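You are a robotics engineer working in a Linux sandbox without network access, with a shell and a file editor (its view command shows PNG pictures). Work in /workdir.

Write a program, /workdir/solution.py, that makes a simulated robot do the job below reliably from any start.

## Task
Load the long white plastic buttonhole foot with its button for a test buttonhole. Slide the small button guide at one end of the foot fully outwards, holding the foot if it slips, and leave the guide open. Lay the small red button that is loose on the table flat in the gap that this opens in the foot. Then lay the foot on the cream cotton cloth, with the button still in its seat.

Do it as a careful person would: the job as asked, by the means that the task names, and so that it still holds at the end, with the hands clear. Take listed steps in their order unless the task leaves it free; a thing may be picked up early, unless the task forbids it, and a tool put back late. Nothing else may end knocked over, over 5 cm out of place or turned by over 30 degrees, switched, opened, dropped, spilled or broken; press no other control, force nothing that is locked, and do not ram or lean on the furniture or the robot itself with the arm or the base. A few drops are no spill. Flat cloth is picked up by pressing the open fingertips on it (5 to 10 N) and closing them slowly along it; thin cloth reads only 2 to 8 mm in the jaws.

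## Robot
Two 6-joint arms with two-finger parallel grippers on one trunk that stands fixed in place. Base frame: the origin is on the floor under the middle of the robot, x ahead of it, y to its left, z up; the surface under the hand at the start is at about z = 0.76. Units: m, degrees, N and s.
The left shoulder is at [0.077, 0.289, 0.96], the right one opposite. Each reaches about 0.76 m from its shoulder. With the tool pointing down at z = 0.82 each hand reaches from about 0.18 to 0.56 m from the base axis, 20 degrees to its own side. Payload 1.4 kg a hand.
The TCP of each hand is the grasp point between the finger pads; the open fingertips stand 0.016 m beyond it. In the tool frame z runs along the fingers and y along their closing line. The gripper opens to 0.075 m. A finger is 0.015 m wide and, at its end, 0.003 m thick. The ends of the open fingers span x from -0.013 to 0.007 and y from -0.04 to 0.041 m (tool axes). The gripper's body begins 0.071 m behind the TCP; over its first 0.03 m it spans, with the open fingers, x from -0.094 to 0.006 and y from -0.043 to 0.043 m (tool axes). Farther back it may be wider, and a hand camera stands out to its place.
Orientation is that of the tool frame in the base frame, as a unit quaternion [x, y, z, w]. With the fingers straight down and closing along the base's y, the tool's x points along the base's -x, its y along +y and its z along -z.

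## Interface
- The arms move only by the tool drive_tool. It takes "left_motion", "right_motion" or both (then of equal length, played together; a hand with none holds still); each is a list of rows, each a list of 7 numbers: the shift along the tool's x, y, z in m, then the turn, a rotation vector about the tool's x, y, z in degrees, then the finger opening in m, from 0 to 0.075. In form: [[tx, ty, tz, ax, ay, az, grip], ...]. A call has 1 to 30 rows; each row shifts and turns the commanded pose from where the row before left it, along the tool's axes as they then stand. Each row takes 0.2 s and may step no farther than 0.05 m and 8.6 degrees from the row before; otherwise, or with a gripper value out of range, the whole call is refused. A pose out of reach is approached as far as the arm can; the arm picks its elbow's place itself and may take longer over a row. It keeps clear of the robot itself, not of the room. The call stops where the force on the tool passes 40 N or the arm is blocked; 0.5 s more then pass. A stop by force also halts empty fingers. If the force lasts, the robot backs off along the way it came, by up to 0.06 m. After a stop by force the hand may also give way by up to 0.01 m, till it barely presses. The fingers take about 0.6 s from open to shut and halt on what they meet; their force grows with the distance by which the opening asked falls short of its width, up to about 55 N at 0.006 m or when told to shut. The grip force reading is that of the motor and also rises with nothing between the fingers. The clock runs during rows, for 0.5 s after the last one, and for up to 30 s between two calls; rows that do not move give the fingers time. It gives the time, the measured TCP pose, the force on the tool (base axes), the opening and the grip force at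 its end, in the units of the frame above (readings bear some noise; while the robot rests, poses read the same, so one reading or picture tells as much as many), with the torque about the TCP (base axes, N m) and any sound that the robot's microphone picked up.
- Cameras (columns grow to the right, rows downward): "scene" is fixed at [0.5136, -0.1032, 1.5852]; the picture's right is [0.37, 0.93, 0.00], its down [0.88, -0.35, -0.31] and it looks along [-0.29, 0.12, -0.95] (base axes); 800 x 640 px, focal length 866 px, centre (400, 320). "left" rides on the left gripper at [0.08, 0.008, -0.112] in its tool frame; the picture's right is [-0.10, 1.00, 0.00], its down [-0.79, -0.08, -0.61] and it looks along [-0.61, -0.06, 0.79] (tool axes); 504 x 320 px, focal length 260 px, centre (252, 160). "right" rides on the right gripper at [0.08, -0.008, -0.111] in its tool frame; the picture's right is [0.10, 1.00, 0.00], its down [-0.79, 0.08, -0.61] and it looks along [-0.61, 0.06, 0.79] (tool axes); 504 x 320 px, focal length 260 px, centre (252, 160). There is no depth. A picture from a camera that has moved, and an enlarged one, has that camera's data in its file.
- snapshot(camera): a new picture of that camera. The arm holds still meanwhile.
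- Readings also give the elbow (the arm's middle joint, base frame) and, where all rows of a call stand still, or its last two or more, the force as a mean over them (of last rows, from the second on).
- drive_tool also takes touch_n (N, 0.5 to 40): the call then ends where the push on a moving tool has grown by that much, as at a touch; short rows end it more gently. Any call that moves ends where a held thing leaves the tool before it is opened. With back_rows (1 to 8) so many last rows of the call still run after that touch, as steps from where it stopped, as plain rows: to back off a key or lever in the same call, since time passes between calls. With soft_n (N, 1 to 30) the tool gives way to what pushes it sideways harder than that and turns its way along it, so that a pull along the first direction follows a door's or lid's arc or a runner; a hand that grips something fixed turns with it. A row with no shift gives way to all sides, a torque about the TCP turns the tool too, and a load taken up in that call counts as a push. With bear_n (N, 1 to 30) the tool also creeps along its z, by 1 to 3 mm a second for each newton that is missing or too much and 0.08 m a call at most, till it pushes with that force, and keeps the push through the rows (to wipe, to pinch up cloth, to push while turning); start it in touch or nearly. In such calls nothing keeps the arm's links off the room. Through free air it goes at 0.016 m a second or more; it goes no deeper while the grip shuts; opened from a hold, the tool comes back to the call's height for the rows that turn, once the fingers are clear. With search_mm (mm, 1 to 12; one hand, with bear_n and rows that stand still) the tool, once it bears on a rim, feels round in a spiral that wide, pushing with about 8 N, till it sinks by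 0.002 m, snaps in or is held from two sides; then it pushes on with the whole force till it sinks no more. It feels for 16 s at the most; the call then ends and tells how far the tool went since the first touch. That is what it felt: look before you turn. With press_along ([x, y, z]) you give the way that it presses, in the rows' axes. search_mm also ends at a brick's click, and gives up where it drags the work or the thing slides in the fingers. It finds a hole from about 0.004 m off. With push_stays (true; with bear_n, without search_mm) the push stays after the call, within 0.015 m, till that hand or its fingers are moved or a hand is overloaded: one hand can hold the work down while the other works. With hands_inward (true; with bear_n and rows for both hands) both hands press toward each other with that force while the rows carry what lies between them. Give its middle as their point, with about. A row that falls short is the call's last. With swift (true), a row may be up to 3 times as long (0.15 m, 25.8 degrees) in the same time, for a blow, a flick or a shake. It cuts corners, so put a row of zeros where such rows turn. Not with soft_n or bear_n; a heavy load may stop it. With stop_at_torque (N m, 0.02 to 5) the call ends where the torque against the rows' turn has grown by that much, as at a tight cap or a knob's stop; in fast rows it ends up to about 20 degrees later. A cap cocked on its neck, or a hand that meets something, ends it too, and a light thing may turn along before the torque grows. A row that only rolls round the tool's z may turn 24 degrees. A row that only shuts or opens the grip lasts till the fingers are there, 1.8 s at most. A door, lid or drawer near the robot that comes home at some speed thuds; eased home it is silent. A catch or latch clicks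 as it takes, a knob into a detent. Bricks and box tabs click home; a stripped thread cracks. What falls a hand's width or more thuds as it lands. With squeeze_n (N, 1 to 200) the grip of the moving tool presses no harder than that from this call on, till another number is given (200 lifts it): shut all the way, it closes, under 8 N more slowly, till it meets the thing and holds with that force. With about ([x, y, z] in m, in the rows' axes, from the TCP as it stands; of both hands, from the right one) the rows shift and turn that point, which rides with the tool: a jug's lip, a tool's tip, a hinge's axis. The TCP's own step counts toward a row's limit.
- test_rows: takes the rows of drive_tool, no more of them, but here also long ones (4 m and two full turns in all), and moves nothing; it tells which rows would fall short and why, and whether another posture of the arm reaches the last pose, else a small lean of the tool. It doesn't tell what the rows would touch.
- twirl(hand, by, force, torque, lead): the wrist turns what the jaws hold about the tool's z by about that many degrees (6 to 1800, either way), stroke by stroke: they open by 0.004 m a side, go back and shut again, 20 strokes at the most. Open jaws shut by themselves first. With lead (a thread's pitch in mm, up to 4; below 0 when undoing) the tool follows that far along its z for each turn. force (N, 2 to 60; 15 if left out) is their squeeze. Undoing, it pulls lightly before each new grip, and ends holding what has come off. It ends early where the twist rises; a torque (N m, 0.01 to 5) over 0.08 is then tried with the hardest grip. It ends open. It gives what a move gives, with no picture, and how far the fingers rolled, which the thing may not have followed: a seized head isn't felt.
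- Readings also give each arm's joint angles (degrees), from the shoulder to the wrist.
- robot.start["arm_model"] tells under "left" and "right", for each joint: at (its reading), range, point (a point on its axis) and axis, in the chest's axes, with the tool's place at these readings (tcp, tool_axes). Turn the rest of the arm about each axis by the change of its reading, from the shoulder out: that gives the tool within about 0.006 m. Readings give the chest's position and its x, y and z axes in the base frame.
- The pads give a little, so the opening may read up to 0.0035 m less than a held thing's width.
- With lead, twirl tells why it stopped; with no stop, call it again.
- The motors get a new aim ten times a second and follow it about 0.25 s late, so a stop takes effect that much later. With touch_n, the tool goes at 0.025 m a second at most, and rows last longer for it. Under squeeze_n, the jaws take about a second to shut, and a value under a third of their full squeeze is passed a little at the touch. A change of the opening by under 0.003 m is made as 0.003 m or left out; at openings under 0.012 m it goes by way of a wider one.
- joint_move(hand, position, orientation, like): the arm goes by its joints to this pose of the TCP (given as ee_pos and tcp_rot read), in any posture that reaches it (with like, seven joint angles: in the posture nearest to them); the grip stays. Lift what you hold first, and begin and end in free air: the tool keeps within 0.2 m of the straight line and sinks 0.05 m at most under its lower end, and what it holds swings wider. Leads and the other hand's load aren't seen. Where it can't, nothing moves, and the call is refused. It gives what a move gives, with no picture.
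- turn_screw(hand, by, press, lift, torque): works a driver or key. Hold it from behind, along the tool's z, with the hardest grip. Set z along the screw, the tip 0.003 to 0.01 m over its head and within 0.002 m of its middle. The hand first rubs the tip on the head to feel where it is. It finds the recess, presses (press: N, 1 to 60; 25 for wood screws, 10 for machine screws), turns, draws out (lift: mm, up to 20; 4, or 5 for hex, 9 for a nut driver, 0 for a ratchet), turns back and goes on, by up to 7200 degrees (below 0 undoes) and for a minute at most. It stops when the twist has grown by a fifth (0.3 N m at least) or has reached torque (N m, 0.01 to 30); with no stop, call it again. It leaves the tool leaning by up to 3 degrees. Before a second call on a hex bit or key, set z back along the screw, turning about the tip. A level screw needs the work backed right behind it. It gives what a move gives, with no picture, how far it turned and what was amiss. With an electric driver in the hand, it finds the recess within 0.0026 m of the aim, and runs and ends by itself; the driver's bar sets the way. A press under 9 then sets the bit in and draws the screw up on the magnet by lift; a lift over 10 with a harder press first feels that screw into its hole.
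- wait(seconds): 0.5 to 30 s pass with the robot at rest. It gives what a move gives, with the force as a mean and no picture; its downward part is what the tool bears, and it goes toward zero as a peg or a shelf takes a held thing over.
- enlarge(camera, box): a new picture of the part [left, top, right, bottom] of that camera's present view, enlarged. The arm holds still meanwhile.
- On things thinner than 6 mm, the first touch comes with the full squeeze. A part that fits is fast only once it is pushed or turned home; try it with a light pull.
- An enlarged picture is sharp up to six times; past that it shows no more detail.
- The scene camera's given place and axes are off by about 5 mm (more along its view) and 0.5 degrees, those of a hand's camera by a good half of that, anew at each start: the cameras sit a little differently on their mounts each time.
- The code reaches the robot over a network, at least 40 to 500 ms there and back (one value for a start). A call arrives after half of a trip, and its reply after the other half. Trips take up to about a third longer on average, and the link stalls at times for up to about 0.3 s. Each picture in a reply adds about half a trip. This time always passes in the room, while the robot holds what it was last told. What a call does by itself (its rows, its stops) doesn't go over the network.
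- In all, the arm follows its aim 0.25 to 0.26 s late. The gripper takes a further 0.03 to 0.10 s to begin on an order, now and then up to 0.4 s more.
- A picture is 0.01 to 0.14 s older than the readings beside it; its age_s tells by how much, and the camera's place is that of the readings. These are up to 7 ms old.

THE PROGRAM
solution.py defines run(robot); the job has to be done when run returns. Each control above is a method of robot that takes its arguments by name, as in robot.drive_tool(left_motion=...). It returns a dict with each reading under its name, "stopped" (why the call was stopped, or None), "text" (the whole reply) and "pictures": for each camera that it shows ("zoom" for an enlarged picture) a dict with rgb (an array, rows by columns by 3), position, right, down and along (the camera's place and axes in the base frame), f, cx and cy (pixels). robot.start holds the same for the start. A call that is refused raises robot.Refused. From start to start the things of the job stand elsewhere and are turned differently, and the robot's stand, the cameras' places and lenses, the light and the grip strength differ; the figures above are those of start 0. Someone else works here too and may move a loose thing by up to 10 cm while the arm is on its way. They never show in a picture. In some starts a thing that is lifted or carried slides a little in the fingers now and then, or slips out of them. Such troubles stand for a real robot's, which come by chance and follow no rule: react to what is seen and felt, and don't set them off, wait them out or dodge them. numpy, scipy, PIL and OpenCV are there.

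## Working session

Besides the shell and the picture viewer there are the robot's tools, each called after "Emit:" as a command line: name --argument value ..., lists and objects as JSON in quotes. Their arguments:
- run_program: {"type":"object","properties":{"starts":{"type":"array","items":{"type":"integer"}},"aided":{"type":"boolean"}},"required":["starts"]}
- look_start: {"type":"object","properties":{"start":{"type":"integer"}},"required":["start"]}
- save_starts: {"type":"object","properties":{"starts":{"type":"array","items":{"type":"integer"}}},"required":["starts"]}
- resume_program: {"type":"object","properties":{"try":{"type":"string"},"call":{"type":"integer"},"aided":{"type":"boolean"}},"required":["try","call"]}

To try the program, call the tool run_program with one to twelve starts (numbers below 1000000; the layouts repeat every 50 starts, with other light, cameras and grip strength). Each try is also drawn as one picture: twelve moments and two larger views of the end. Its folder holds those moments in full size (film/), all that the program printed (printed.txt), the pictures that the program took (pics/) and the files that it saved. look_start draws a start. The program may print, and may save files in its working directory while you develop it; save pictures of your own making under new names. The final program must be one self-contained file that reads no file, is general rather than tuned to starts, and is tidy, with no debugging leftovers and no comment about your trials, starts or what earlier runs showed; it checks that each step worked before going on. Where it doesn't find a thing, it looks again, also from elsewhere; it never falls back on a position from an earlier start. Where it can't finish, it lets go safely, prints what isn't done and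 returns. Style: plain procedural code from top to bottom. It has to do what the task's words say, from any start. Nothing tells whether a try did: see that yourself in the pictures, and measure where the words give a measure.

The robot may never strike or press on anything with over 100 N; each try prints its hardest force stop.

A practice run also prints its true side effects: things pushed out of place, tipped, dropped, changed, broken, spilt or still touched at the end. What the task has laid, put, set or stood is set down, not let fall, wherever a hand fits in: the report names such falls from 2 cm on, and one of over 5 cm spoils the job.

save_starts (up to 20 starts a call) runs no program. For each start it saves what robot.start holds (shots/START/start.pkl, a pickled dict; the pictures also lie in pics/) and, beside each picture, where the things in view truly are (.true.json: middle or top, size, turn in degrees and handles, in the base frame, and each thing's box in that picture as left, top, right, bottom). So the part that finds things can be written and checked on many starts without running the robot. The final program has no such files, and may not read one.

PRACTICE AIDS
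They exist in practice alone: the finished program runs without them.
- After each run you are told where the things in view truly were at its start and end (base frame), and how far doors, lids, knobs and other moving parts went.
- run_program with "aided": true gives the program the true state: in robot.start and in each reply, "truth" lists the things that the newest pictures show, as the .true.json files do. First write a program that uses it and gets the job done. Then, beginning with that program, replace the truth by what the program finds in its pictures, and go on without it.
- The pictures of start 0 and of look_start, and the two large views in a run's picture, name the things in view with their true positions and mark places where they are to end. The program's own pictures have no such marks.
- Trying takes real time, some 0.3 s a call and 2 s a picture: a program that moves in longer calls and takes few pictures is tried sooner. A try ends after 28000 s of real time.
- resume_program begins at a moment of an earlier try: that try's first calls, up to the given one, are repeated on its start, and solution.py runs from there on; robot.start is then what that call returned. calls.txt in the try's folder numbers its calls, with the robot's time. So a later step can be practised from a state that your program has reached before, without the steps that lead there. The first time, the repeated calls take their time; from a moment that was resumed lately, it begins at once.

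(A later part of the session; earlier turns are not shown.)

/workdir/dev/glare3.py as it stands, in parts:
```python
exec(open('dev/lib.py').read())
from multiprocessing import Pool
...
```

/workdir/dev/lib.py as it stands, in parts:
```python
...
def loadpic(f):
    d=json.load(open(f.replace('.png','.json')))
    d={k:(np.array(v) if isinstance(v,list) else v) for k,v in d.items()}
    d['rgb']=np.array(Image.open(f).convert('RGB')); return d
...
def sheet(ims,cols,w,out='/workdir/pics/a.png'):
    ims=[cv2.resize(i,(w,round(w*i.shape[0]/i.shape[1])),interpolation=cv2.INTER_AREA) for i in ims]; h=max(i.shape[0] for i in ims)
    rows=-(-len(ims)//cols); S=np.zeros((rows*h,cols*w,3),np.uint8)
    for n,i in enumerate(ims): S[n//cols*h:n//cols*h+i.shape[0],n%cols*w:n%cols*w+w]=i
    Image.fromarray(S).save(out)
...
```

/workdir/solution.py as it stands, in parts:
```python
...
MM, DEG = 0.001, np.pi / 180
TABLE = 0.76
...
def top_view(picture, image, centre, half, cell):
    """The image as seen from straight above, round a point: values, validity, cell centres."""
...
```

View /workdir/runs/028_start502/film.png

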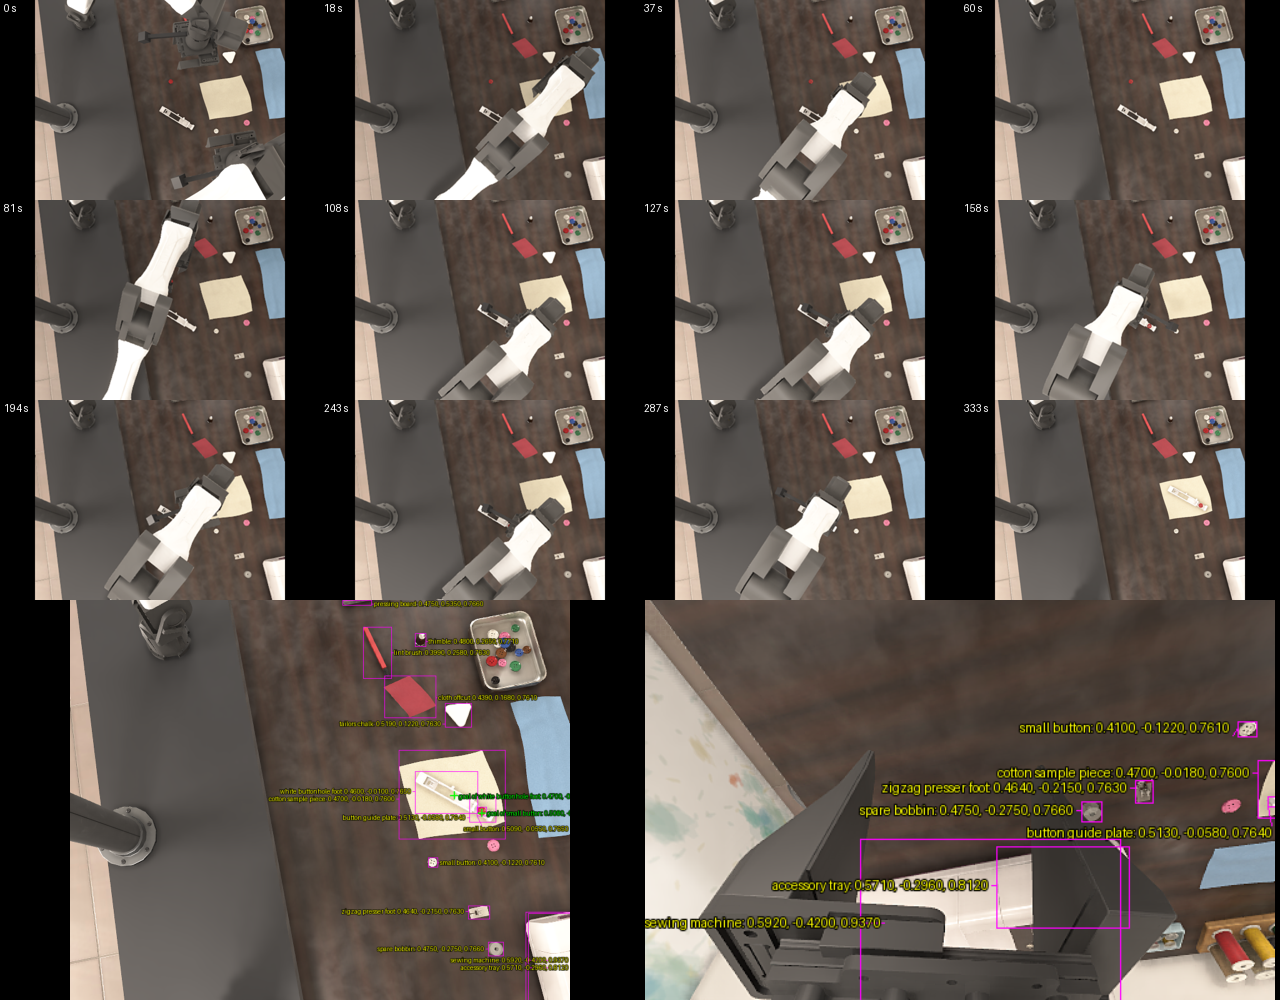

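View /workdir/runs/028_start530/film.png

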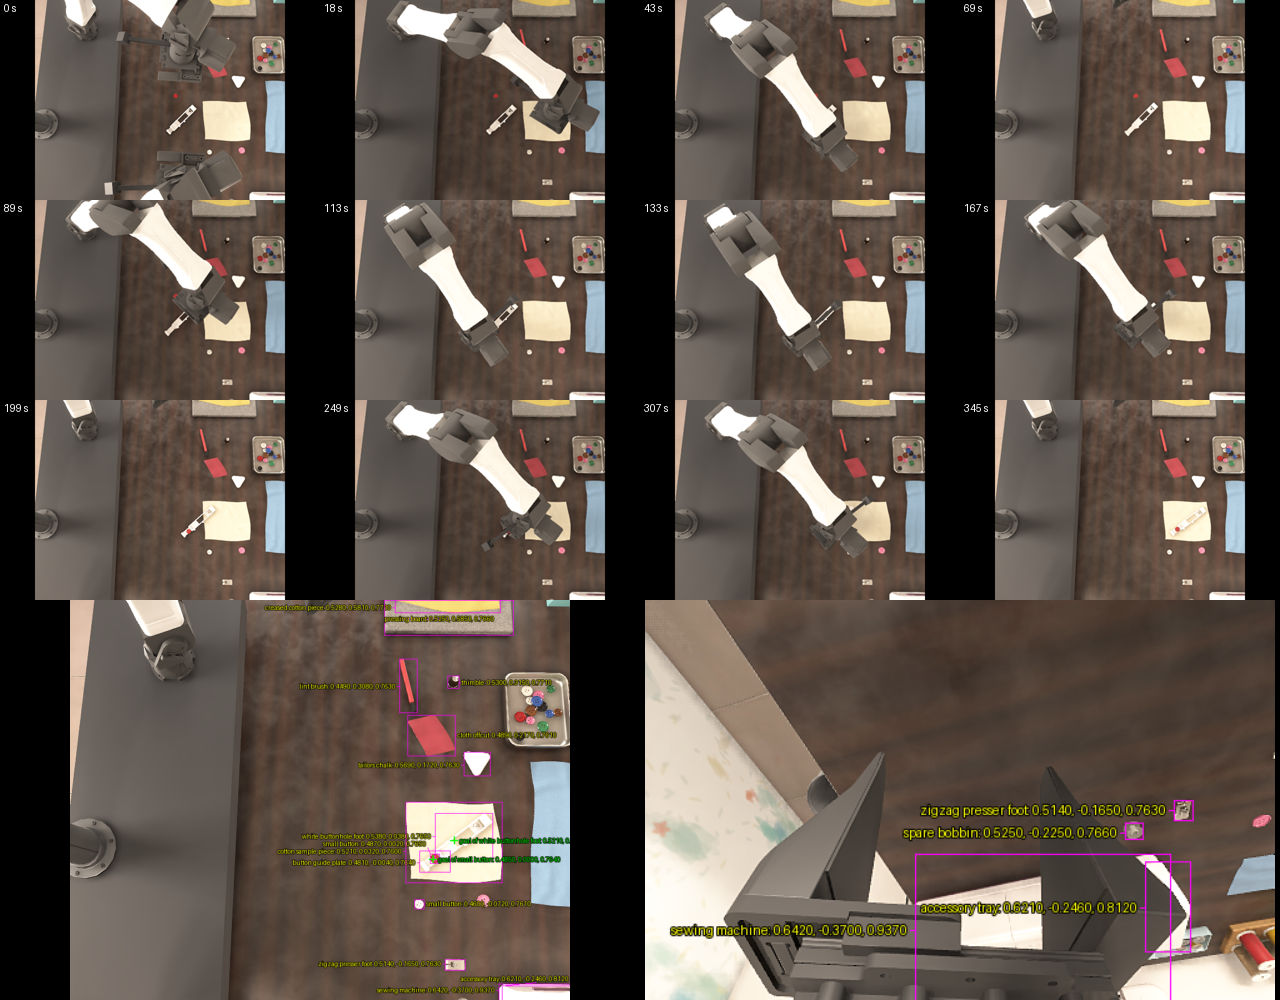

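Emit:
run_program --starts '[40,41,42,43,44,45,46,47,48,49]'

```text
start 40: the program ran to its end; ended at 507 s after 343 calls; force stops 0; side effects: none; picture: runs/029_start40/film.png
truly, at the start (base frame, m): button guide plate middle [0.372, 0.135, 0.763], slid to 0.012 (shut 0.012, open 0.028); small button middle [0.297, 0.097, 0.761], turned 13.0 degrees; button seat top [0.375, 0.145, 0.763], turned -15.0 degrees; white buttonhole foot middle [0.357, 0.082, 0.764], turned -15.0 degrees; cotton sample piece middle [0.47, 0.032, 0.76], its own corners [[0.391, 0.097, 0.761], [0.397, -0.031, 0.76], [0.544, -0.03, 0.761], [0.538, 0.097, 0.76]], 100% lying open; lint brush middle [0.399, 0.308, 0.763], turned -78.0 degrees; thimble middle [0.48, 0.315, 0.771], turned -90.0 degrees; cloth offcut middle [0.439, 0.218, 0.761], its own corners [[0.398, 0.243, 0.76], [0.43, 0.18, 0.76], [0.479, 0.192, 0.76], [0.447, 0.255, 0.76]], 100% lying open; buttonhole foot carriage middle [0.352, 0.057, 0.762], slid to -0.0 (shut 0.0, open 0.034); small button middle [0.41, -0.072, 0.761], turned -27.0 degrees; tailors chalk middle [0.519, 0.172, 0.763], turned -64.0 degrees; large button middle [0.594, 0.251, 0.765], turned -55.0 degrees; small button middle [0.591, 0.215, 0.765], turned -11.0 degrees; large button middle [0.609, 0.299, 0.765], turned -22.0 degrees; small button middle [0.613, 0.281, 0.765], turned -25.0 degrees; large button middle [0.614, 0.262, 0.765], turned -31.0 degrees
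truly, at the end (base frame, m): button guide plate middle [0.512, 0.074, 0.764], slid to 0.028 (shut 0.012, open 0.028); small button middle [0.509, 0.07, 0.765], turned 121.0 degrees; button seat top [0.508, 0.069, 0.764], turned -48.0 degrees; white buttonhole foot middle [0.459, 0.026, 0.765], turned -48.0 degrees; cotton sample piece middle [0.469, 0.032, 0.76], its own corners [[0.391, 0.096, 0.761], [0.397, -0.031, 0.76], [0.544, -0.03, 0.761], [0.538, 0.097, 0.76]], 100% lying open; lint brush middle [0.399, 0.308, 0.763], turned -78.0 degrees; thimble middle [0.48, 0.315, 0.771], turned -90.0 degrees; start and stop key middle [0.537, -0.275, 0.946], slid to -0.0 (shut 0.0, open 0.003); reverse key middle [0.537, -0.275, 0.972], slid to -0.0 (shut 0.0, open 0.003); cloth offcut middle [0.439, 0.218, 0.761], its own corners [[0.398, 0.243, 0.76], [0.43, 0.18, 0.76], [0.479, 0.192, 0.76], [0.447, 0.255, 0.76]], 100% lying open; spare bobbin middle [0.475, -0.225, 0.766], turned -52.0 degrees; sewing machine middle [0.592, -0.37, 0.937], turned -90.0 degrees; bobbin cover middle [0.573, -0.301, 0.847], turned -90.0 degrees; thread bobbin middle [0.574, -0.301, 0.84], turned -44.0 degrees; bobbin cover latch middle [0.569, -0.271, 0.847], slid to -0.0 (shut 0.0, open 0.003); creased cotton piece middle [0.478, 0.581, 0.773], its own corners [[0.373, 0.713, 0.774], [0.367, 0.47, 0.783], [0.567, 0.456, 0.774], [0.577, 0.699, 0.773]], 100% lying open
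truly, parts that move: button guide plate slides from 12 (shut) to 28 (open) mm: 12 at the start, 12 to 28 on the way, 28 at the end; buttonhole foot carriage slides from 0 (shut) to 34 (open) mm: -0 at the start, -0.1 to 0.1 on the way, -0 at the end; reverse key slides from 0 (shut) to 3 (open) mm: -0 at the start, -0 to -0 on the way, -0 at the end; start and stop key slides from 0 (shut) to 3 (open) mm: -0 at the start, -0 to -0 on the way, -0 at the end; bobbin cover latch slides from 0 (shut) to 3 (open) mm: -0 at the start, -0 to -0 on the way, -0 at the end
Setback: the left arm stopped: stopped in row 12 (left hand): the held thing left the tool; the commanded pose is now the measured one
Setback: the left arm stopped: stopped in row 20 (left hand): the held thing left the tool; the commanded pose is now the measured one
Setback: the left arm stopped: stopped in row 2 (left hand): the held thing left the tool; the commanded pose is now the measured one
Setback: the left arm stopped: stopped in row 5 (left hand): the held thing left the tool; the commanded pose is now the measured one
Done.

start 41: the program ran to its end; ended at 193 s after 142 calls; force stops 0; side effects: none; picture: runs/029_start41/film.png
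truly, at the start (base frame, m): button guide plate middle [0.326, -0.047, 0.763], slid to 0.012 (shut 0.012, open 0.028); small button middle [0.389, 0.105, 0.761], turned -38.0 degrees; button seat top [0.329, -0.057, 0.763], turned -158.0 degrees; white buttonhole foot middle [0.306, 0.005, 0.764], turned -158.0 degrees; cotton sample piece middle [0.47, -0.018, 0.76], its own corners [[0.391, 0.047, 0.761], [0.397, -0.081, 0.76], [0.544, -0.08, 0.761], [0.538, 0.047, 0.76]], 100% lying open; cloth offcut middle [0.439, 0.168, 0.761], its own corners [[0.398, 0.193, 0.76], [0.43, 0.13, 0.76], [0.479, 0.142, 0.76], [0.447, 0.205, 0.76]], 100% lying open; lint brush middle [0.399, 0.258, 0.763], turned -78.0 degrees; thimble middle [0.48, 0.265, 0.771], turned -90.0 degrees; buttonhole foot carriage middle [0.295, 0.028, 0.762], slid to -0.0 (shut 0.0, open 0.034); small button middle [0.41, -0.122, 0.761], turned -27.0 degrees; tailors chalk middle [0.519, 0.122, 0.763], turned -64.0 degrees; zigzag presser foot middle [0.464, -0.215, 0.763], turned -90.0 degrees; small button middle [0.591, 0.165, 0.765], turned -11.0 degrees; large button middle [0.594, 0.201, 0.765], turned -55.0 degrees; large button middle [0.515, -0.115, 0.761], turned -77.0 degrees; start and stop key middle [0.537, -0.325, 0.946], slid to -0.0 (shut 0.0, open 0.003)
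truly, at the end (base frame, m): button guide plate middle [0.509, -0.054, 0.764], slid to 0.028 (shut 0.012, open 0.028); small button middle [0.507, -0.052, 0.765], turned -42.0 degrees; button seat top [0.504, -0.05, 0.764], turned -132.0 degrees; white buttonhole foot middle [0.457, -0.005, 0.765], turned -132.0 degrees; cotton sample piece middle [0.469, -0.018, 0.76], its own corners [[0.391, 0.047, 0.761], [0.396, -0.081, 0.76], [0.543, -0.081, 0.761], [0.538, 0.046, 0.76]], 100% lying open; lint brush middle [0.399, 0.258, 0.763], turned -78.0 degrees; spare bobbin middle [0.475, -0.275, 0.766], turned -52.0 degrees; thimble middle [0.48, 0.265, 0.771], turned -90.0 degrees; zigzag presser foot middle [0.464, -0.215, 0.763], turned -90.0 degrees; pressing board middle [0.475, 0.535, 0.766], turned -90.0 degrees; bobbin cover middle [0.573, -0.351, 0.847], turned -90.0 degrees; cloth offcut middle [0.439, 0.168, 0.761], its own corners [[0.398, 0.193, 0.76], [0.43, 0.13, 0.76], [0.479, 0.142, 0.76], [0.447, 0.205, 0.76]], 100% lying open; accessory tray middle [0.571, -0.296, 0.812], slid to 0.0 (shut 0.0, open 0.1); sewing machine middle [0.592, -0.42, 0.937], turned -90.0 degrees; small button middle [0.41, -0.122, 0.761], turned -27.0 degrees; large button middle [0.515, -0.115, 0.761], turned -77.0 degrees
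truly, parts that move: button guide plate slides from 12 (shut) to 28 (open) mm: 12 at the start, 12 to 28 on the way, 28 at the end; buttonhole foot carriage slides from 0 (shut) to 34 (open) mm: -0 at the start, -0.1 to -0 on the way, 0 at the end; start and stop key slides from 0 (shut) to 3 (open) mm: -0 at the start, -0 to -0 on the way, -0 at the end; accessory tray slides from 0 (shut) to 100 (open) mm: 0 at the start, 0 to 0 on the way, 0 at the end
Done.

start 42: the program ran to its end; ended at 183 s after 139 calls; force stops 0; side effects: none; picture: runs/029_start42/film.png
truly, at the start (base frame, m): button guide plate middle [0.385, -0.077, 0.763], slid to 0.012 (shut 0.012, open 0.028); small button middle [0.411, -0.012, 0.761], turned 3.0 degrees; button seat top [0.395, -0.079, 0.763], turned -99.0 degrees; white buttonhole foot middle [0.33, -0.067, 0.764], turned -99.0 degrees; cotton sample piece middle [0.52, -0.068, 0.76], its own corners [[0.441, -0.003, 0.761], [0.447, -0.131, 0.76], [0.594, -0.13, 0.761], [0.588, -0.003, 0.76]], 100% lying open; buttonhole foot carriage middle [0.305, -0.065, 0.762], slid to -0.0 (shut 0.0, open 0.034); small button middle [0.46, -0.172, 0.761], turned -27.0 degrees; cloth offcut middle [0.489, 0.117, 0.761], its own corners [[0.448, 0.143, 0.76], [0.48, 0.08, 0.76], [0.529, 0.092, 0.76], [0.497, 0.155, 0.76]], 100% lying open; zigzag presser foot middle [0.514, -0.265, 0.763], turned -90.0 degrees; lint brush middle [0.449, 0.208, 0.763], turned -78.0 degrees; spare bobbin middle [0.525, -0.325, 0.766], turned -52.0 degrees; large button middle [0.565, -0.165, 0.761], turned -77.0 degrees; tailors chalk middle [0.569, 0.072, 0.763], turned -64.0 degrees; thimble middle [0.53, 0.215, 0.771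], turned -90.0 degrees; bobbin cover latch middle [0.619, -0.371, 0.847], slid to -0.0 (shut 0.0, open 0.003); accessory tray middle [0.621, -0.346, 0.812], slid to 0.0 (shut 0.0, open 0.1)
truly, at the end (base frame, m): button guide plate middle [0.481, -0.033, 0.764], slid to 0.028 (shut 0.012, open 0.028); small button middle [0.482, -0.036, 0.765], turned 58.0 degrees; button seat top [0.485, -0.036, 0.764], turned 46.0 degrees; white buttonhole foot middle [0.531, -0.083, 0.765], turned 46.0 degrees; cotton sample piece middle [0.523, -0.069, 0.76], its own corners [[0.445, -0.004, 0.761], [0.451, -0.132, 0.76], [0.597, -0.131, 0.761], [0.592, -0.004, 0.76]], 100% lying open; lint brush middle [0.449, 0.208, 0.763], turned -78.0 degrees; spare bobbin middle [0.525, -0.325, 0.766], turned -52.0 degrees; creased cotton piece middle [0.528, 0.481, 0.773], its own corners [[0.423, 0.613, 0.774], [0.417, 0.37, 0.783], [0.617, 0.356, 0.774], [0.627, 0.599, 0.773]], 100% lying open; zigzag presser foot middle [0.514, -0.265, 0.763], turned -90.0 degrees; pressing board middle [0.525, 0.485, 0.766], turned -90.0 degrees; small button middle [0.46, -0.172, 0.761], turned -27.0 degrees; thimble middle [0.53, 0.215, 0.771], turned -90.0 degrees; bobbin cover latch middle [0.619, -0.371, 0.847], slid to -0.0 (shut 0.0, open 0.003); bobbin cover middle [0.623, -0.401, 0.847], turned -90.0 degrees; accessory tray middle [0.621, -0.346, 0.812], slid to 0.0 (shut 0.0, open 0.1); cloth offcut middle [0.489, 0.117, 0.761], its own corners [[0.448, 0.143, 0.76], [0.48, 0.08, 0.76], [0.529, 0.092, 0.76], [0.497, 0.155, 0.76]], 100% lying open
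truly, parts that move: button guide plate slides from 12 (shut) to 28 (open) mm: 12 at the start, 12 to 28 on the way, 28 at the end; buttonhole foot carriage slides from 0 (shut) to 34 (open) mm: -0 at the start, -0.1 to 0.1 on the way, -0 at the end; bobbin cover latch slides from 0 (shut) to 3 (open) mm: -0 at the start, -0 to -0 on the way, -0 at the end; accessory tray slides from 0 (shut) to 100 (open) mm: 0 at the start, 0 to 0 on the way, 0 at the end
Done.

start 43: the program ran to its end; ended at 346 s after 213 calls; force stops 0; side effects: none; picture: runs/029_start43/film.png
truly, at the start (base frame, m): button guide plate middle [0.275, 0.032, 0.763], slid to 0.012 (shut 0.012, open 0.028); small button middle [0.335, 0.172, 0.761], turned 19.0 degrees; button seat top [0.266, 0.026, 0.763], turned 131.0 degrees; white buttonhole foot middle [0.317, 0.067, 0.764], turned 131.0 degrees; cotton sample piece middle [0.52, 0.032, 0.76], its own corners [[0.441, 0.097, 0.761], [0.447, -0.031, 0.76], [0.594, -0.03, 0.761], [0.588, 0.097, 0.76]], 100% lying open; buttonhole foot carriage middle [0.335, 0.085, 0.762], slid to -0.0 (shut 0.0, open 0.034); small button middle [0.46, -0.072, 0.761], turned -27.0 degrees; cloth offcut middle [0.489, 0.217, 0.761], its own corners [[0.448, 0.243, 0.76], [0.48, 0.18, 0.76], [0.529, 0.192, 0.76], [0.497, 0.255, 0.76]], 100% lying open; lint brush middle [0.449, 0.308, 0.763], turned -78.0 degrees; zigzag presser foot middle [0.514, -0.165, 0.763], turned -90.0 degrees; large button middle [0.565, -0.065, 0.761], turned -77.0 degrees; tailors chalk middle [0.569, 0.172, 0.763], turned -64.0 degrees; thimble middle [0.53, 0.315, 0.771], turned -90.0 degrees; spare bobbin middle [0.525, -0.225, 0.766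], turned -52.0 degrees; reverse key middle [0.587, -0.275, 0.972], slid to -0.0 (shut 0.0, open 0.003); start and stop key middle [0.587, -0.275, 0.946], slid to -0.0 (shut 0.0, open 0.003)
truly, at the end (base frame, m): button guide plate middle [0.473, -0.005, 0.764], slid to 0.028 (shut 0.012, open 0.028); small button middle [0.478, -0.003, 0.765], turned -91.0 degrees; button seat top [0.478, -0.002, 0.764], turned 127.0 degrees; white buttonhole foot middle [0.531, 0.036, 0.765], turned 127.0 degrees; cotton sample piece middle [0.525, 0.033, 0.76], its own corners [[0.448, 0.099, 0.761], [0.451, -0.029, 0.76], [0.598, -0.03, 0.761], [0.595, 0.097, 0.76]], 100% lying open; lint brush middle [0.449, 0.308, 0.763], turned -78.0 degrees; thimble middle [0.53, 0.315, 0.771], turned -90.0 degrees; cloth offcut middle [0.489, 0.217, 0.761], its own corners [[0.448, 0.243, 0.76], [0.48, 0.18, 0.76], [0.529, 0.192, 0.76], [0.497, 0.255, 0.76]], 100% lying open; start and stop key middle [0.587, -0.275, 0.946], slid to -0.0 (shut 0.0, open 0.003); reverse key middle [0.587, -0.275, 0.972], slid to -0.0 (shut 0.0, open 0.003); speed slider middle [0.583, -0.496, 0.867], slid to -0.0 (shut -0.015, open 0.015); spare bobbin middle [0.525, -0.225, 0.766], turned -52.0 degrees; bobbin cover middle [0.623, -0.301, 0.847], turned -90.0 degrees; zigzag presser foot middle [0.514, -0.165, 0.763], turned -90.0 degrees; sewing machine middle [0.642, -0.37, 0.937], turned -90.0 degrees; thread bobbin middle [0.624, -0.301, 0.84], turned -44.0 degrees
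truly, parts that move: button guide plate slides from 12 (shut) to 28 (open) mm: 12 at the start, 12 to 28 on the way, 28 at the end; buttonhole foot carriage slides from 0 (shut) to 34 (open) mm: -0 at the start, -0 to 0.1 on the way, -0 at the end; reverse key slides from 0 (shut) to 3 (open) mm: -0 at the start, -0 to -0 on the way, -0 at the end; start and stop key slides from 0 (shut) to 3 (open) mm: -0 at the start, -0 to -0 on the way, -0 at the end; speed slider slides from -15 (shut) to 15 (open) mm: -0 at the start, -0 to -0 on the way, -0 at the end; accessory tray slides from 0 (shut) to 100 (open) mm: 0 at the start, 0 to 0 on the way, 0 at the end
Setback: the foot is no longer where it was
Done.

start 44: the program ran to its end; ended at 263 s after 181 calls; force stops 0; side effects: none; picture: runs/029_start44/film.png
truly, at the start (base frame, m): button guide plate middle [0.324, 0.044, 0.763], slid to 0.012 (shut 0.012, open 0.028); small button middle [0.43, 0.183, 0.761], turned 27.0 degrees; button seat top [0.314, 0.042, 0.763], turned 108.0 degrees; white buttonhole foot middle [0.376, 0.061, 0.764], turned 108.0 degrees; cotton sample piece middle [0.52, 0.032, 0.76], its own corners [[0.441, 0.097, 0.761], [0.447, -0.031, 0.76], [0.594, -0.03, 0.761], [0.588, 0.097, 0.76]], 100% lying open; lint brush middle [0.449, 0.308, 0.763], turned -78.0 degrees; cloth offcut middle [0.489, 0.217, 0.761], its own corners [[0.448, 0.243, 0.76], [0.48, 0.18, 0.76], [0.529, 0.192, 0.76], [0.497, 0.255, 0.76]], 100% lying open; thimble middle [0.53, 0.315, 0.771], turned -90.0 degrees; small button middle [0.46, -0.072, 0.761], turned -27.0 degrees; buttonhole foot carriage middle [0.4, 0.071, 0.762], slid to -0.0 (shut 0.0, open 0.034);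 zigzag presser foot middle [0.514, -0.165, 0.763], turned -90.0 degrees; tailors chalk middle [0.569, 0.172, 0.763], turned -64.0 degrees; spare bobbin middle [0.525, -0.225, 0.766], turned -52.0 degrees; large button middle [0.565, -0.065, 0.761], turned -77.0 degrees; large button middle [0.644, 0.251, 0.765], turned -55.0 degrees; small button middle [0.641, 0.215, 0.765], turned -11.0 degrees
truly, at the end (base frame, m): button guide plate middle [0.563, 0.07, 0.764], slid to 0.028 (shut 0.012, open 0.028); small button middle [0.559, 0.067, 0.765], turned -57.0 degrees; button seat top [0.559, 0.066, 0.764], turned -49.0 degrees; white buttonhole foot middle [0.509, 0.025, 0.765], turned -49.0 degrees; cotton sample piece middle [0.522, 0.03, 0.761], its own corners [[0.445, 0.096, 0.761], [0.448, -0.032, 0.76], [0.595, -0.033, 0.761], [0.59, 0.094, 0.76]], 100% lying open; lint brush middle [0.449, 0.308, 0.763], turned -78.0 degrees; thimble middle [0.53, 0.315, 0.771], turned -90.0 degrees; cloth offcut middle [0.489, 0.217, 0.761], its own corners [[0.448, 0.243, 0.76], [0.48, 0.18, 0.76], [0.529, 0.192, 0.76], [0.497, 0.255, 0.76]], 100% lying open; spare bobbin middle [0.525, -0.225, 0.766], turned -52.0 degrees; zigzag presser foot middle [0.514, -0.165, 0.763], turned -90.0 degrees; creased cotton piece middle [0.528, 0.581, 0.773], its own corners [[0.423, 0.713, 0.774], [0.417, 0.47, 0.783], [0.617, 0.456, 0.774], [0.627, 0.699, 0.773]], 100% lying open; sewing machine middle [0.642, -0.37, 0.937], turned -90.0 degrees; pressing board middle [0.525, 0.585, 0.766], turned -90.0 degrees; accessory tray middle [0.621, -0.246, 0.812], slid to 0.0 (shut 0.0, open 0.1); small button middle [0.46, -0.072, 0.761], turned -27.0 degrees; tailors chalk middle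 [0.569, 0.172, 0.763], turned -64.0 degrees
truly, parts that move: button guide plate slides from 12 (shut) to 28 (open) mm: 12 at the start, 12 to 28 on the way, 28 at the end; buttonhole foot carriage slides from 0 (shut) to 34 (open) mm: -0 at the start, -0 to 0.1 on the way, -0 at the end; accessory tray slides from 0 (shut) to 100 (open) mm: 0 at the start, 0 to 0 on the way, 0 at the end
Setback: the button is no longer where it was
Setback: the button is no longer where it was
Done.

start 45: the program ran to its end; ended at 258 s after 146 calls; force stops 0; side effects: none; picture: runs/029_start45/film.png
truly, at the start (base frame, m): button guide plate middle [0.418, 0.064, 0.763], slid to 0.012 (shut 0.012, open 0.028); small button middle [0.451, 0.055, 0.761], turned -177.0 degrees; button seat top [0.423, 0.073, 0.763], turned -22.0 degrees; white buttonhole foot middle [0.396, 0.013, 0.764], turned -22.0 degrees; cotton sample piece middle [0.57, -0.018, 0.76], its own corners [[0.491, 0.047, 0.761], [0.497, -0.081, 0.76], [0.644, -0.08, 0.761], [0.638, 0.047, 0.76]], 100% lying open; buttonhole foot carriage middle [0.388, -0.011, 0.762], slid to -0.0 (shut 0.0, open 0.034); small button middle [0.51, -0.122, 0.761], turned -27.0 degrees; lint brush middle [0.499, 0.258, 0.763], turned -78.0 degrees; cloth offcut middle [0.539, 0.167, 0.761], its own corners [[0.498, 0.193, 0.76], [0.53, 0.13, 0.76], [0.579, 0.142, 0.76], [0.547, 0.205, 0.76]], 100% lying open; thimble middle [0.58, 0.265, 0.771], turned -90.0 degrees; tailors chalk middle [0.619, 0.122, 0.763], turned -64.0 degrees; zigzag presser foot middle [0.564, -0.215, 0.763], turned -90.0 degrees; large button middle [0.615, -0.115, 0.761], turned -77.0 degrees; spare bobbin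 middle [0.575, -0.275, 0.766], turned -52.0 degrees
truly, at the end (base frame, m): button guide plate middle [0.622, 0.019, 0.764], slid to 0.028 (shut 0.012, open 0.028); small button middle [0.619, 0.017, 0.765], turned 15.0 degrees; button seat top [0.618, 0.015, 0.764], turned -54.0 degrees; white buttonhole foot middle [0.564, -0.022, 0.765], turned -54.0 degrees; cotton sample piece middle [0.571, -0.017, 0.76], its own corners [[0.492, 0.047, 0.761], [0.498, -0.08, 0.76], [0.645, -0.078, 0.761], [0.639, 0.049, 0.76]], 100% lying open; lint brush middle [0.499, 0.258, 0.763], turned -78.0 degrees; thimble middle [0.58, 0.265, 0.771], turned -90.0 degrees; zigzag presser foot middle [0.564, -0.215, 0.763], turned -90.0 degrees; creased cotton piece middle [0.578, 0.531, 0.773], its own corners [[0.473, 0.663, 0.774], [0.467, 0.42, 0.783], [0.667, 0.406, 0.774], [0.677, 0.649, 0.773]], 100% lying open; pressing board middle [0.575, 0.535, 0.766], turned -90.0 degrees; cloth offcut middle [0.539, 0.167, 0.761], its own corners [[0.498, 0.193, 0.76], [0.53, 0.13, 0.76], [0.579, 0.142, 0.76], [0.547, 0.205, 0.76]], 100% lying open; small button middle [0.51, -0.122, 0.761], turned -27.0 degrees; accessory tray middle [0.671, -0.296, 0.812], slid to 0.0 (shut 0.0, open 0.1); sewing machine middle [0.692, -0.42, 0.937], turned -90.0 degrees
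truly, parts that move: button guide plate slides from 12 (shut) to 28 (open) mm: 12 at the start, 12 to 28 on the way, 28 at the end; buttonhole foot carriage slides from 0 (shut) to 34 (open) mm: -0 at the start, -0 to 0.1 on the way, -0 at the end; bobbin cover latch slides from 0 (shut) to 3 (open) mm: -0 at the start, -0 to -0 on the way, -0 at the end; accessory tray slides from 0 (shut) to 100 (open) mm: 0 at the start, 0 to 0 on the way, 0 at the end
Done.

start 46: the program ran to its end; ended at 201 s after 153 calls; force stops 0; side effects: none; picture: runs/029_start46/film.png
truly, at the start (base frame, m): button guide plate middle [0.345, 0.035, 0.763], slid to 0.012 (shut 0.012, open 0.028); small button middle [0.327, 0.105, 0.761], turned -145.0 degrees; button seat top [0.355, 0.034, 0.763], turned -90.0 degrees; white buttonhole foot middle [0.29, 0.036, 0.764], turned -90.0 degrees; cotton sample piece middle [0.47, 0.032, 0.76], its own corners [[0.391, 0.097, 0.761], [0.397, -0.031, 0.76], [0.544, -0.03, 0.761], [0.538, 0.097, 0.76]], 100% lying open; lint brush middle [0.399, 0.308, 0.763], turned -78.0 degrees; cloth offcut middle [0.439, 0.218, 0.761], its own corners [[0.398, 0.243, 0.76], [0.43, 0.18, 0.76], [0.479, 0.192, 0.76], [0.447, 0.255, 0.76]], 100% lying open; thimble middle [0.48, 0.315, 0.771], turned -90.0 degrees; tailors chalk middle [0.519, 0.172, 0.763], turned -64.0 degrees; small button middle [0.41, -0.072, 0.761], turned -27.0 degrees; large button middle [0.594, 0.251, 0.765], turned -55.0 degrees; small button middle [0.591, 0.215, 0.765], turned -11.0 degrees; zigzag presser foot middle [0.464, -0.165, 0.763], turned -90.0 degrees; buttonhole foot carriage middle [0.264, 0.034, 0.762], slid to -0.0 (shut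 0.0, open 0.034); reverse key middle [0.537, -0.275, 0.972], slid to -0.0 (shut 0.0, open 0.003); large button middle [0.609, 0.299, 0.765], turned -22.0 degrees
truly, at the end (base frame, m): button guide plate middle [0.517, 0.069, 0.764], slid to 0.0278 (shut 0.012, open 0.028); small button middle [0.514, 0.065, 0.765], turned 118.0 degrees; button seat top [0.513, 0.065, 0.764], turned -51.0 degrees; white buttonhole foot middle [0.461, 0.025, 0.765], turned -51.0 degrees; cotton sample piece middle [0.469, 0.032, 0.76], its own corners [[0.39, 0.096, 0.761], [0.396, -0.032, 0.76], [0.543, -0.03, 0.761], [0.537, 0.098, 0.76]], 100% lying open; lint brush middle [0.399, 0.308, 0.763], turned -78.0 degrees; thimble middle [0.48, 0.315, 0.771], turned -90.0 degrees; start and stop key middle [0.537, -0.275, 0.946], slid to -0.0 (shut 0.0, open 0.003); cloth offcut middle [0.439, 0.218, 0.761], its own corners [[0.398, 0.243, 0.76], [0.43, 0.18, 0.76], [0.479, 0.192, 0.76], [0.447, 0.255, 0.76]], 100% lying open; spare bobbin middle [0.475, -0.225, 0.766], turned -52.0 degrees; bobbin cover middle [0.573, -0.301, 0.847], turned -90.0 degrees; sewing machine middle [0.592, -0.37, 0.937], turned -90.0 degrees; thread bobbin middle [0.574, -0.301, 0.84], turned -44.0 degrees; bobbin cover latch middle [0.569, -0.271, 0.847], slid to -0.0 (shut 0.0, open 0.003); zigzag presser foot middle [0.464, -0.165, 0.763], turned -90.0 degrees; accessory tray middle [0.571, -0.246, 0.812], slid to 0.0 (shut 0.0, open 0.1)
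truly, parts that move: button guide plate slides from 12 (shut) to 28 (open) mm: 12 at the start, 12 to 28 on the way, 27.8 at the end; buttonhole foot carriage slides from 0 (shut) to 34 (open) mm: -0 at the start, -0.1 to 0.1 on the way, 0 at the end; reverse key slides from 0 (shut) to 3 (open) mm: -0 at the start, -0 to -0 on the way, -0 at the end; accessory tray slides from 0 (shut) to 100 (open) mm: 0 at the start, 0 to 0 on the way, 0 at the end; presser foot lever turns from 0 (shut) to 55 (open) degrees: 0.8 at the start, 0.8 to 0.8 on the way, 0.8 at the end; bobbin cover latch slides from 0 (shut) to 3 (open) mm: -0 at the start, -0 to -0 on the way, -0 at the end; start and stop key slides from 0 (shut) to 3 (open) mm: -0 at the start, -0 to -0 on the way, -0 at the end
Done.

start 47: the program ran to its end; ended at 271 s after 150 calls; force stops 0; side effects: none; picture: runs/029_start47/film.png
truly, at the start (base frame, m): button guide plate middle [0.393, -0.055, 0.763], slid to 0.012 (shut 0.012, open 0.028); small button middle [0.321, 0.068, 0.761], turned -156.0 degrees; button seat top [0.402, -0.059, 0.763], turned -110.0 degrees; white buttonhole foot middle [0.342, -0.035, 0.764], turned -110.0 degrees; cotton sample piece middle [0.52, -0.018, 0.76], its own corners [[0.441, 0.047, 0.761], [0.447, -0.081, 0.76], [0.594, -0.08, 0.761], [0.588, 0.047, 0.76]], 100% lying open; buttonhole foot carriage middle [0.317, -0.028, 0.762], slid to -0.0 (shut 0.0, open 0.034); lint brush middle [0.449, 0.258, 0.763], turned -78.0 degrees; small button middle [0.46, -0.122, 0.761], turned -27.0 degrees; cloth offcut middle [0.489, 0.167, 0.761], its own corners [[0.448, 0.193, 0.76], [0.48, 0.13, 0.76], [0.529, 0.142, 0.76], [0.497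, 0.205, 0.76]], 100% lying open; zigzag presser foot middle [0.514, -0.215, 0.763], turned -90.0 degrees; thimble middle [0.53, 0.265, 0.771], turned -90.0 degrees; tailors chalk middle [0.569, 0.122, 0.763], turned -64.0 degrees; spare bobbin middle [0.525, -0.275, 0.766], turned -52.0 degrees; large button middle [0.565, -0.115, 0.761], turned -77.0 degrees; bobbin cover latch middle [0.619, -0.321, 0.847], slid to -0.0 (shut 0.0, open 0.003); accessory tray middle [0.621, -0.296, 0.812], slid to 0.0 (shut 0.0, open 0.1)
truly, at the end (base frame, m): button guide plate middle [0.561, 0.024, 0.764], slid to 0.028 (shut 0.012, open 0.028); small button middle [0.56, 0.022, 0.765], turned -172.0 degrees; button seat top [0.557, 0.02, 0.764], turned -48.0 degrees; white buttonhole foot middle [0.508, -0.023, 0.765], turned -48.0 degrees; cotton sample piece middle [0.519, -0.02, 0.76], its own corners [[0.44, 0.043, 0.761], [0.448, -0.085, 0.76], [0.595, -0.08, 0.761], [0.586, 0.047, 0.76]], 100% lying open; lint brush middle [0.449, 0.258, 0.763], turned -78.0 degrees; spare bobbin middle [0.525, -0.275, 0.766], turned -52.0 degrees; thimble middle [0.53, 0.265, 0.771], turned -90.0 degrees; creased cotton piece middle [0.528, 0.531, 0.773], its own corners [[0.423, 0.663, 0.774], [0.417, 0.42, 0.783], [0.617, 0.406, 0.774], [0.627, 0.649, 0.773]], 100% lying open; pressing board middle [0.525, 0.535, 0.766], turned -90.0 degrees; zigzag presser foot middle [0.514, -0.215, 0.763], turned -90.0 degrees; cloth offcut middle [0.489, 0.167, 0.761], its own corners [[0.448, 0.193, 0.76], [0.48, 0.13, 0.76], [0.529, 0.142, 0.76], [0.497, 0.205, 0.76]], 100% lying open; bobbin cover latch middle [0.619, -0.321, 0.847], slid to -0.0 (shut 0.0, open 0.003); bobbin cover middle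 [0.623, -0.351, 0.847], turned -90.0 degrees; small button middle [0.46, -0.122, 0.761], turned -27.0 degrees; needle bar middle [0.65, -0.351, 0.918], slid to 0.0 (shut 0.0, open 0.03)
truly, parts that move: button guide plate slides from 12 (shut) to 28 (open) mm: 12 at the start, 12 to 28 on the way, 28 at the end; buttonhole foot carriage slides from 0 (shut) to 34 (open) mm: -0 at the start, -0.1 to 0.1 on the way, -0 at the end; bobbin cover latch slides from 0 (shut) to 3 (open) mm: -0 at the start, -0 to -0 on the way, -0 at the end; accessory tray slides from 0 (shut) to 100 (open) mm: 0 at the start, 0 to 0 on the way, 0 at the end; presser foot lever turns from 0 (shut) to 55 (open) degrees: 0.8 at the start, 0.8 to 0.8 on the way, 0.8 at the end; needle bar slides from 0 (shut) to 30 (open) mm: 0 at the start, 0 to 0 on the way, 0 at the end
Setback: the foot is no longer where it was
Done.

start 48: the program ran to its end; ended at 195 s after 139 calls; force stops 0; side effects: none; picture: runs/029_start48/film.png
truly, at the start (base frame, m): button guide plate middle [0.445, -0.041, 0.763], slid to 0.012 (shut 0.012, open 0.028); small button middle [0.433, 0.014, 0.761], turned -131.0 degrees; button seat top [0.455, -0.044, 0.763], turned -101.0 degrees; white buttonhole foot middle [0.391, -0.03, 0.764], turned -101.0 degrees; cotton sample piece middle [0.57, -0.068, 0.76], its own corners [[0.491, -0.003, 0.761], [0.497, -0.131, 0.76], [0.644, -0.13, 0.761], [0.638, -0.003, 0.76]], 100% lying open; buttonhole foot carriage middle [0.366, -0.026, 0.762], slid to -0.0 (shut 0.0, open 0.034); lint brush middle [0.499, 0.208, 0.763], turned -78.0 degrees; cloth offcut middle [0.539, 0.117, 0.761], its own corners [[0.498, 0.143, 0.76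], [0.53, 0.08, 0.76], [0.579, 0.092, 0.76], [0.547, 0.155, 0.76]], 100% lying open; small button middle [0.51, -0.172, 0.761], turned -27.0 degrees; thimble middle [0.58, 0.215, 0.771], turned -90.0 degrees; tailors chalk middle [0.619, 0.072, 0.763], turned -64.0 degrees; zigzag presser foot middle [0.564, -0.265, 0.763], turned -90.0 degrees; large button middle [0.615, -0.165, 0.761], turned -77.0 degrees; spare bobbin middle [0.575, -0.325, 0.766], turned -52.0 degrees; start and stop key middle [0.637, -0.375, 0.946], slid to -0.0 (shut 0.0, open 0.003); small button middle [0.691, 0.115, 0.765], turned -11.0 degrees
truly, at the end (base frame, m): button guide plate middle [0.611, -0.031, 0.764], slid to 0.028 (shut 0.012, open 0.028); small button middle [0.608, -0.034, 0.765], turned 133.0 degrees; button seat top [0.607, -0.035, 0.764], turned -48.0 degrees; white buttonhole foot middle [0.558, -0.078, 0.765], turned -48.0 degrees; cotton sample piece middle [0.569, -0.069, 0.76], its own corners [[0.491, -0.004, 0.761], [0.497, -0.132, 0.76], [0.644, -0.13, 0.761], [0.638, -0.003, 0.76]], 100% lying open; lint brush middle [0.499, 0.208, 0.763], turned -78.0 degrees; spare bobbin middle [0.575, -0.325, 0.766], turned -52.0 degrees; zigzag presser foot middle [0.564, -0.265, 0.763], turned -90.0 degrees; creased cotton piece middle [0.578, 0.481, 0.773], its own corners [[0.473, 0.613, 0.774], [0.467, 0.37, 0.783], [0.667, 0.356, 0.774], [0.677, 0.599, 0.773]], 100% lying open; small button middle [0.51, -0.172, 0.761], turned -27.0 degrees; pressing board middle [0.575, 0.485, 0.766], turned -90.0 degrees; thimble middle [0.58, 0.215, 0.771], turned -90.0 degrees; bobbin cover latch middle [0.669, -0.371, 0.847], slid to -0.0 (shut 0.0, open 0.003); bobbin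 cover middle [0.673, -0.401, 0.847], turned -90.0 degrees; cloth offcut middle [0.539, 0.117, 0.761], its own corners [[0.498, 0.143, 0.76], [0.53, 0.08, 0.76], [0.579, 0.092, 0.76], [0.547, 0.155, 0.76]], 100% lying open; accessory tray middle [0.671, -0.346, 0.812], slid to 0.0 (shut 0.0, open 0.1)
truly, parts that move: button guide plate slides from 12 (shut) to 28 (open) mm: 12 at the start, 12 to 28 on the way, 28 at the end; buttonhole foot carriage slides from 0 (shut) to 34 (open) mm: -0 at the start, -0 to 0.1 on the way, -0 at the end; start and stop key slides from 0 (shut) to 3 (open) mm: -0 at the start, -0 to -0 on the way, -0 at the end; bobbin cover latch slides from 0 (shut) to 3 (open) mm: -0 at the start, -0 to -0 on the way, -0 at the end; accessory tray slides from 0 (shut) to 100 (open) mm: 0 at the start, 0 to 0 on the way, 0 at the end
Done.

start 49: the program ran to its end; ended at 206 s after 140 calls; force stops 0; side effects: none; picture: runs/029_start49/film.png
truly, at the start (base frame, m): button guide plate middle [0.292, 0.031, 0.763], slid to 0.012 (shut 0.012, open 0.028); small button middle [0.339, 0.068, 0.761], turned -31.0 degrees; button seat top [0.288, 0.041, 0.763], turned 27.0 degrees; white buttonhole foot middle [0.316, -0.018, 0.764], turned 27.0 degrees; cotton sample piece middle [0.47, -0.018, 0.76], its own corners [[0.391, 0.047, 0.761], [0.397, -0.081, 0.76], [0.544, -0.08, 0.761], [0.538, 0.047, 0.76]], 100% lying open; buttonhole foot carriage middle [0.33, -0.04, 0.762], slid to -0.0 (shut 0.0, open 0.034); small button middle [0.41, -0.122, 0.761], turned -27.0 degrees; zigzag presser foot middle [0.464, -0.215, 0.763], turned -90.0 degrees; lint brush middle [0.399, 0.258, 0.763], turned -78.0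 degrees; cloth offcut middle [0.439, 0.168, 0.761], its own corners [[0.398, 0.193, 0.76], [0.43, 0.13, 0.76], [0.479, 0.142, 0.76], [0.447, 0.205, 0.76]], 100% lying open; large button middle [0.515, -0.115, 0.761], turned -77.0 degrees; reverse key middle [0.537, -0.325, 0.972], slid to -0.0 (shut 0.0, open 0.003); start and stop key middle [0.537, -0.325, 0.946], slid to -0.0 (shut 0.0, open 0.003); spare bobbin middle [0.475, -0.275, 0.766], turned -52.0 degrees; thimble middle [0.48, 0.265, 0.771], turned -90.0 degrees; tailors chalk middle [0.519, 0.122, 0.763], turned -64.0 degrees
truly, at the end (base frame, m): button guide plate middle [0.423, 0.016, 0.764], slid to 0.028 (shut 0.012, open 0.028); small button middle [0.427, 0.015, 0.765], turned 112.0 degrees; button seat top [0.428, 0.013, 0.764], turned 51.0 degrees; white buttonhole foot middle [0.477, -0.03, 0.765], turned 51.0 degrees; cotton sample piece middle [0.469, -0.019, 0.76], its own corners [[0.39, 0.045, 0.761], [0.397, -0.082, 0.76], [0.544, -0.08, 0.761], [0.537, 0.047, 0.76]], 100% lying open; lint brush middle [0.399, 0.258, 0.763], turned -78.0 degrees; start and stop key middle [0.537, -0.325, 0.946], slid to -0.0 (shut 0.0, open 0.003); reverse key middle [0.537, -0.325, 0.972], slid to -0.0 (shut 0.0, open 0.003); thimble middle [0.48, 0.265, 0.771], turned -90.0 degrees; spare bobbin middle [0.475, -0.275, 0.766], turned -52.0 degrees; creased cotton piece middle [0.478, 0.531, 0.773], its own corners [[0.373, 0.663, 0.774], [0.367, 0.42, 0.783], [0.567, 0.406, 0.774], [0.577, 0.649, 0.773]], 100% lying open; pressing board middle [0.475, 0.535, 0.766], turned -90.0 degrees; zigzag presser foot middle [0.464, -0.215, 0.763], turned -90.0 degrees; bobbin cover middle [0.573, -0.351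, 0.847], turned -90.0 degrees; bobbin cover latch middle [0.569, -0.321, 0.847], slid to -0.0 (shut 0.0, open 0.003); thread bobbin middle [0.574, -0.351, 0.84], turned -44.0 degrees
truly, parts that move: button guide plate slides from 12 (shut) to 28 (open) mm: 12 at the start, 12 to 28 on the way, 28 at the end; buttonhole foot carriage slides from 0 (shut) to 34 (open) mm: -0 at the start, -0.1 to 0.1 on the way, -0 at the end; reverse key slides from 0 (shut) to 3 (open) mm: -0 at the start, -0 to -0 on the way, -0 at the end; start and stop key slides from 0 (shut) to 3 (open) mm: -0 at the start, -0 to -0 on the way, -0 at the end; bobbin cover latch slides from 0 (shut) to 3 (open) mm: -0 at the start, -0 to -0 on the way, -0 at the end
Done.
```

```bash
cd /workdir && python3 - <<'E'
exec(open('dev/lib.py').read())
ims=[]
for s in range(40,50):
    f=sorted(glob.glob(f'runs/029_start{s}/pics/*_zoom.png'))[-1]
    im=np.array(Image.open(f).convert('RGB')); cv2.putText(im,str(s),(10,50),0,1.6,(0,255,0),3); ims.append(im)
sheet(ims,4,450)
ims=[]
for f in sorted(glob.glob('runs/029_start40/pics/*_scene.png'))[1:]:
    p=loadpic(f); v,_,_=top_view(p,p['rgb'],np.array([0.41,0.07,TABLE]),0.15,0.7*MM)
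    im=np.ascontiguousarray(np.uint8(v.clip(0,255))[::-1]); cv2.putText(im,f.split('/')[-1][:3],(10,30),0,1,(0,255,0),2); ims.append(im)
sheet(ims,5,360,'/workdir/pics/b.png')
E
cmp solution.py runs/029_start40/solution.py && echo same
```

```text
same
```

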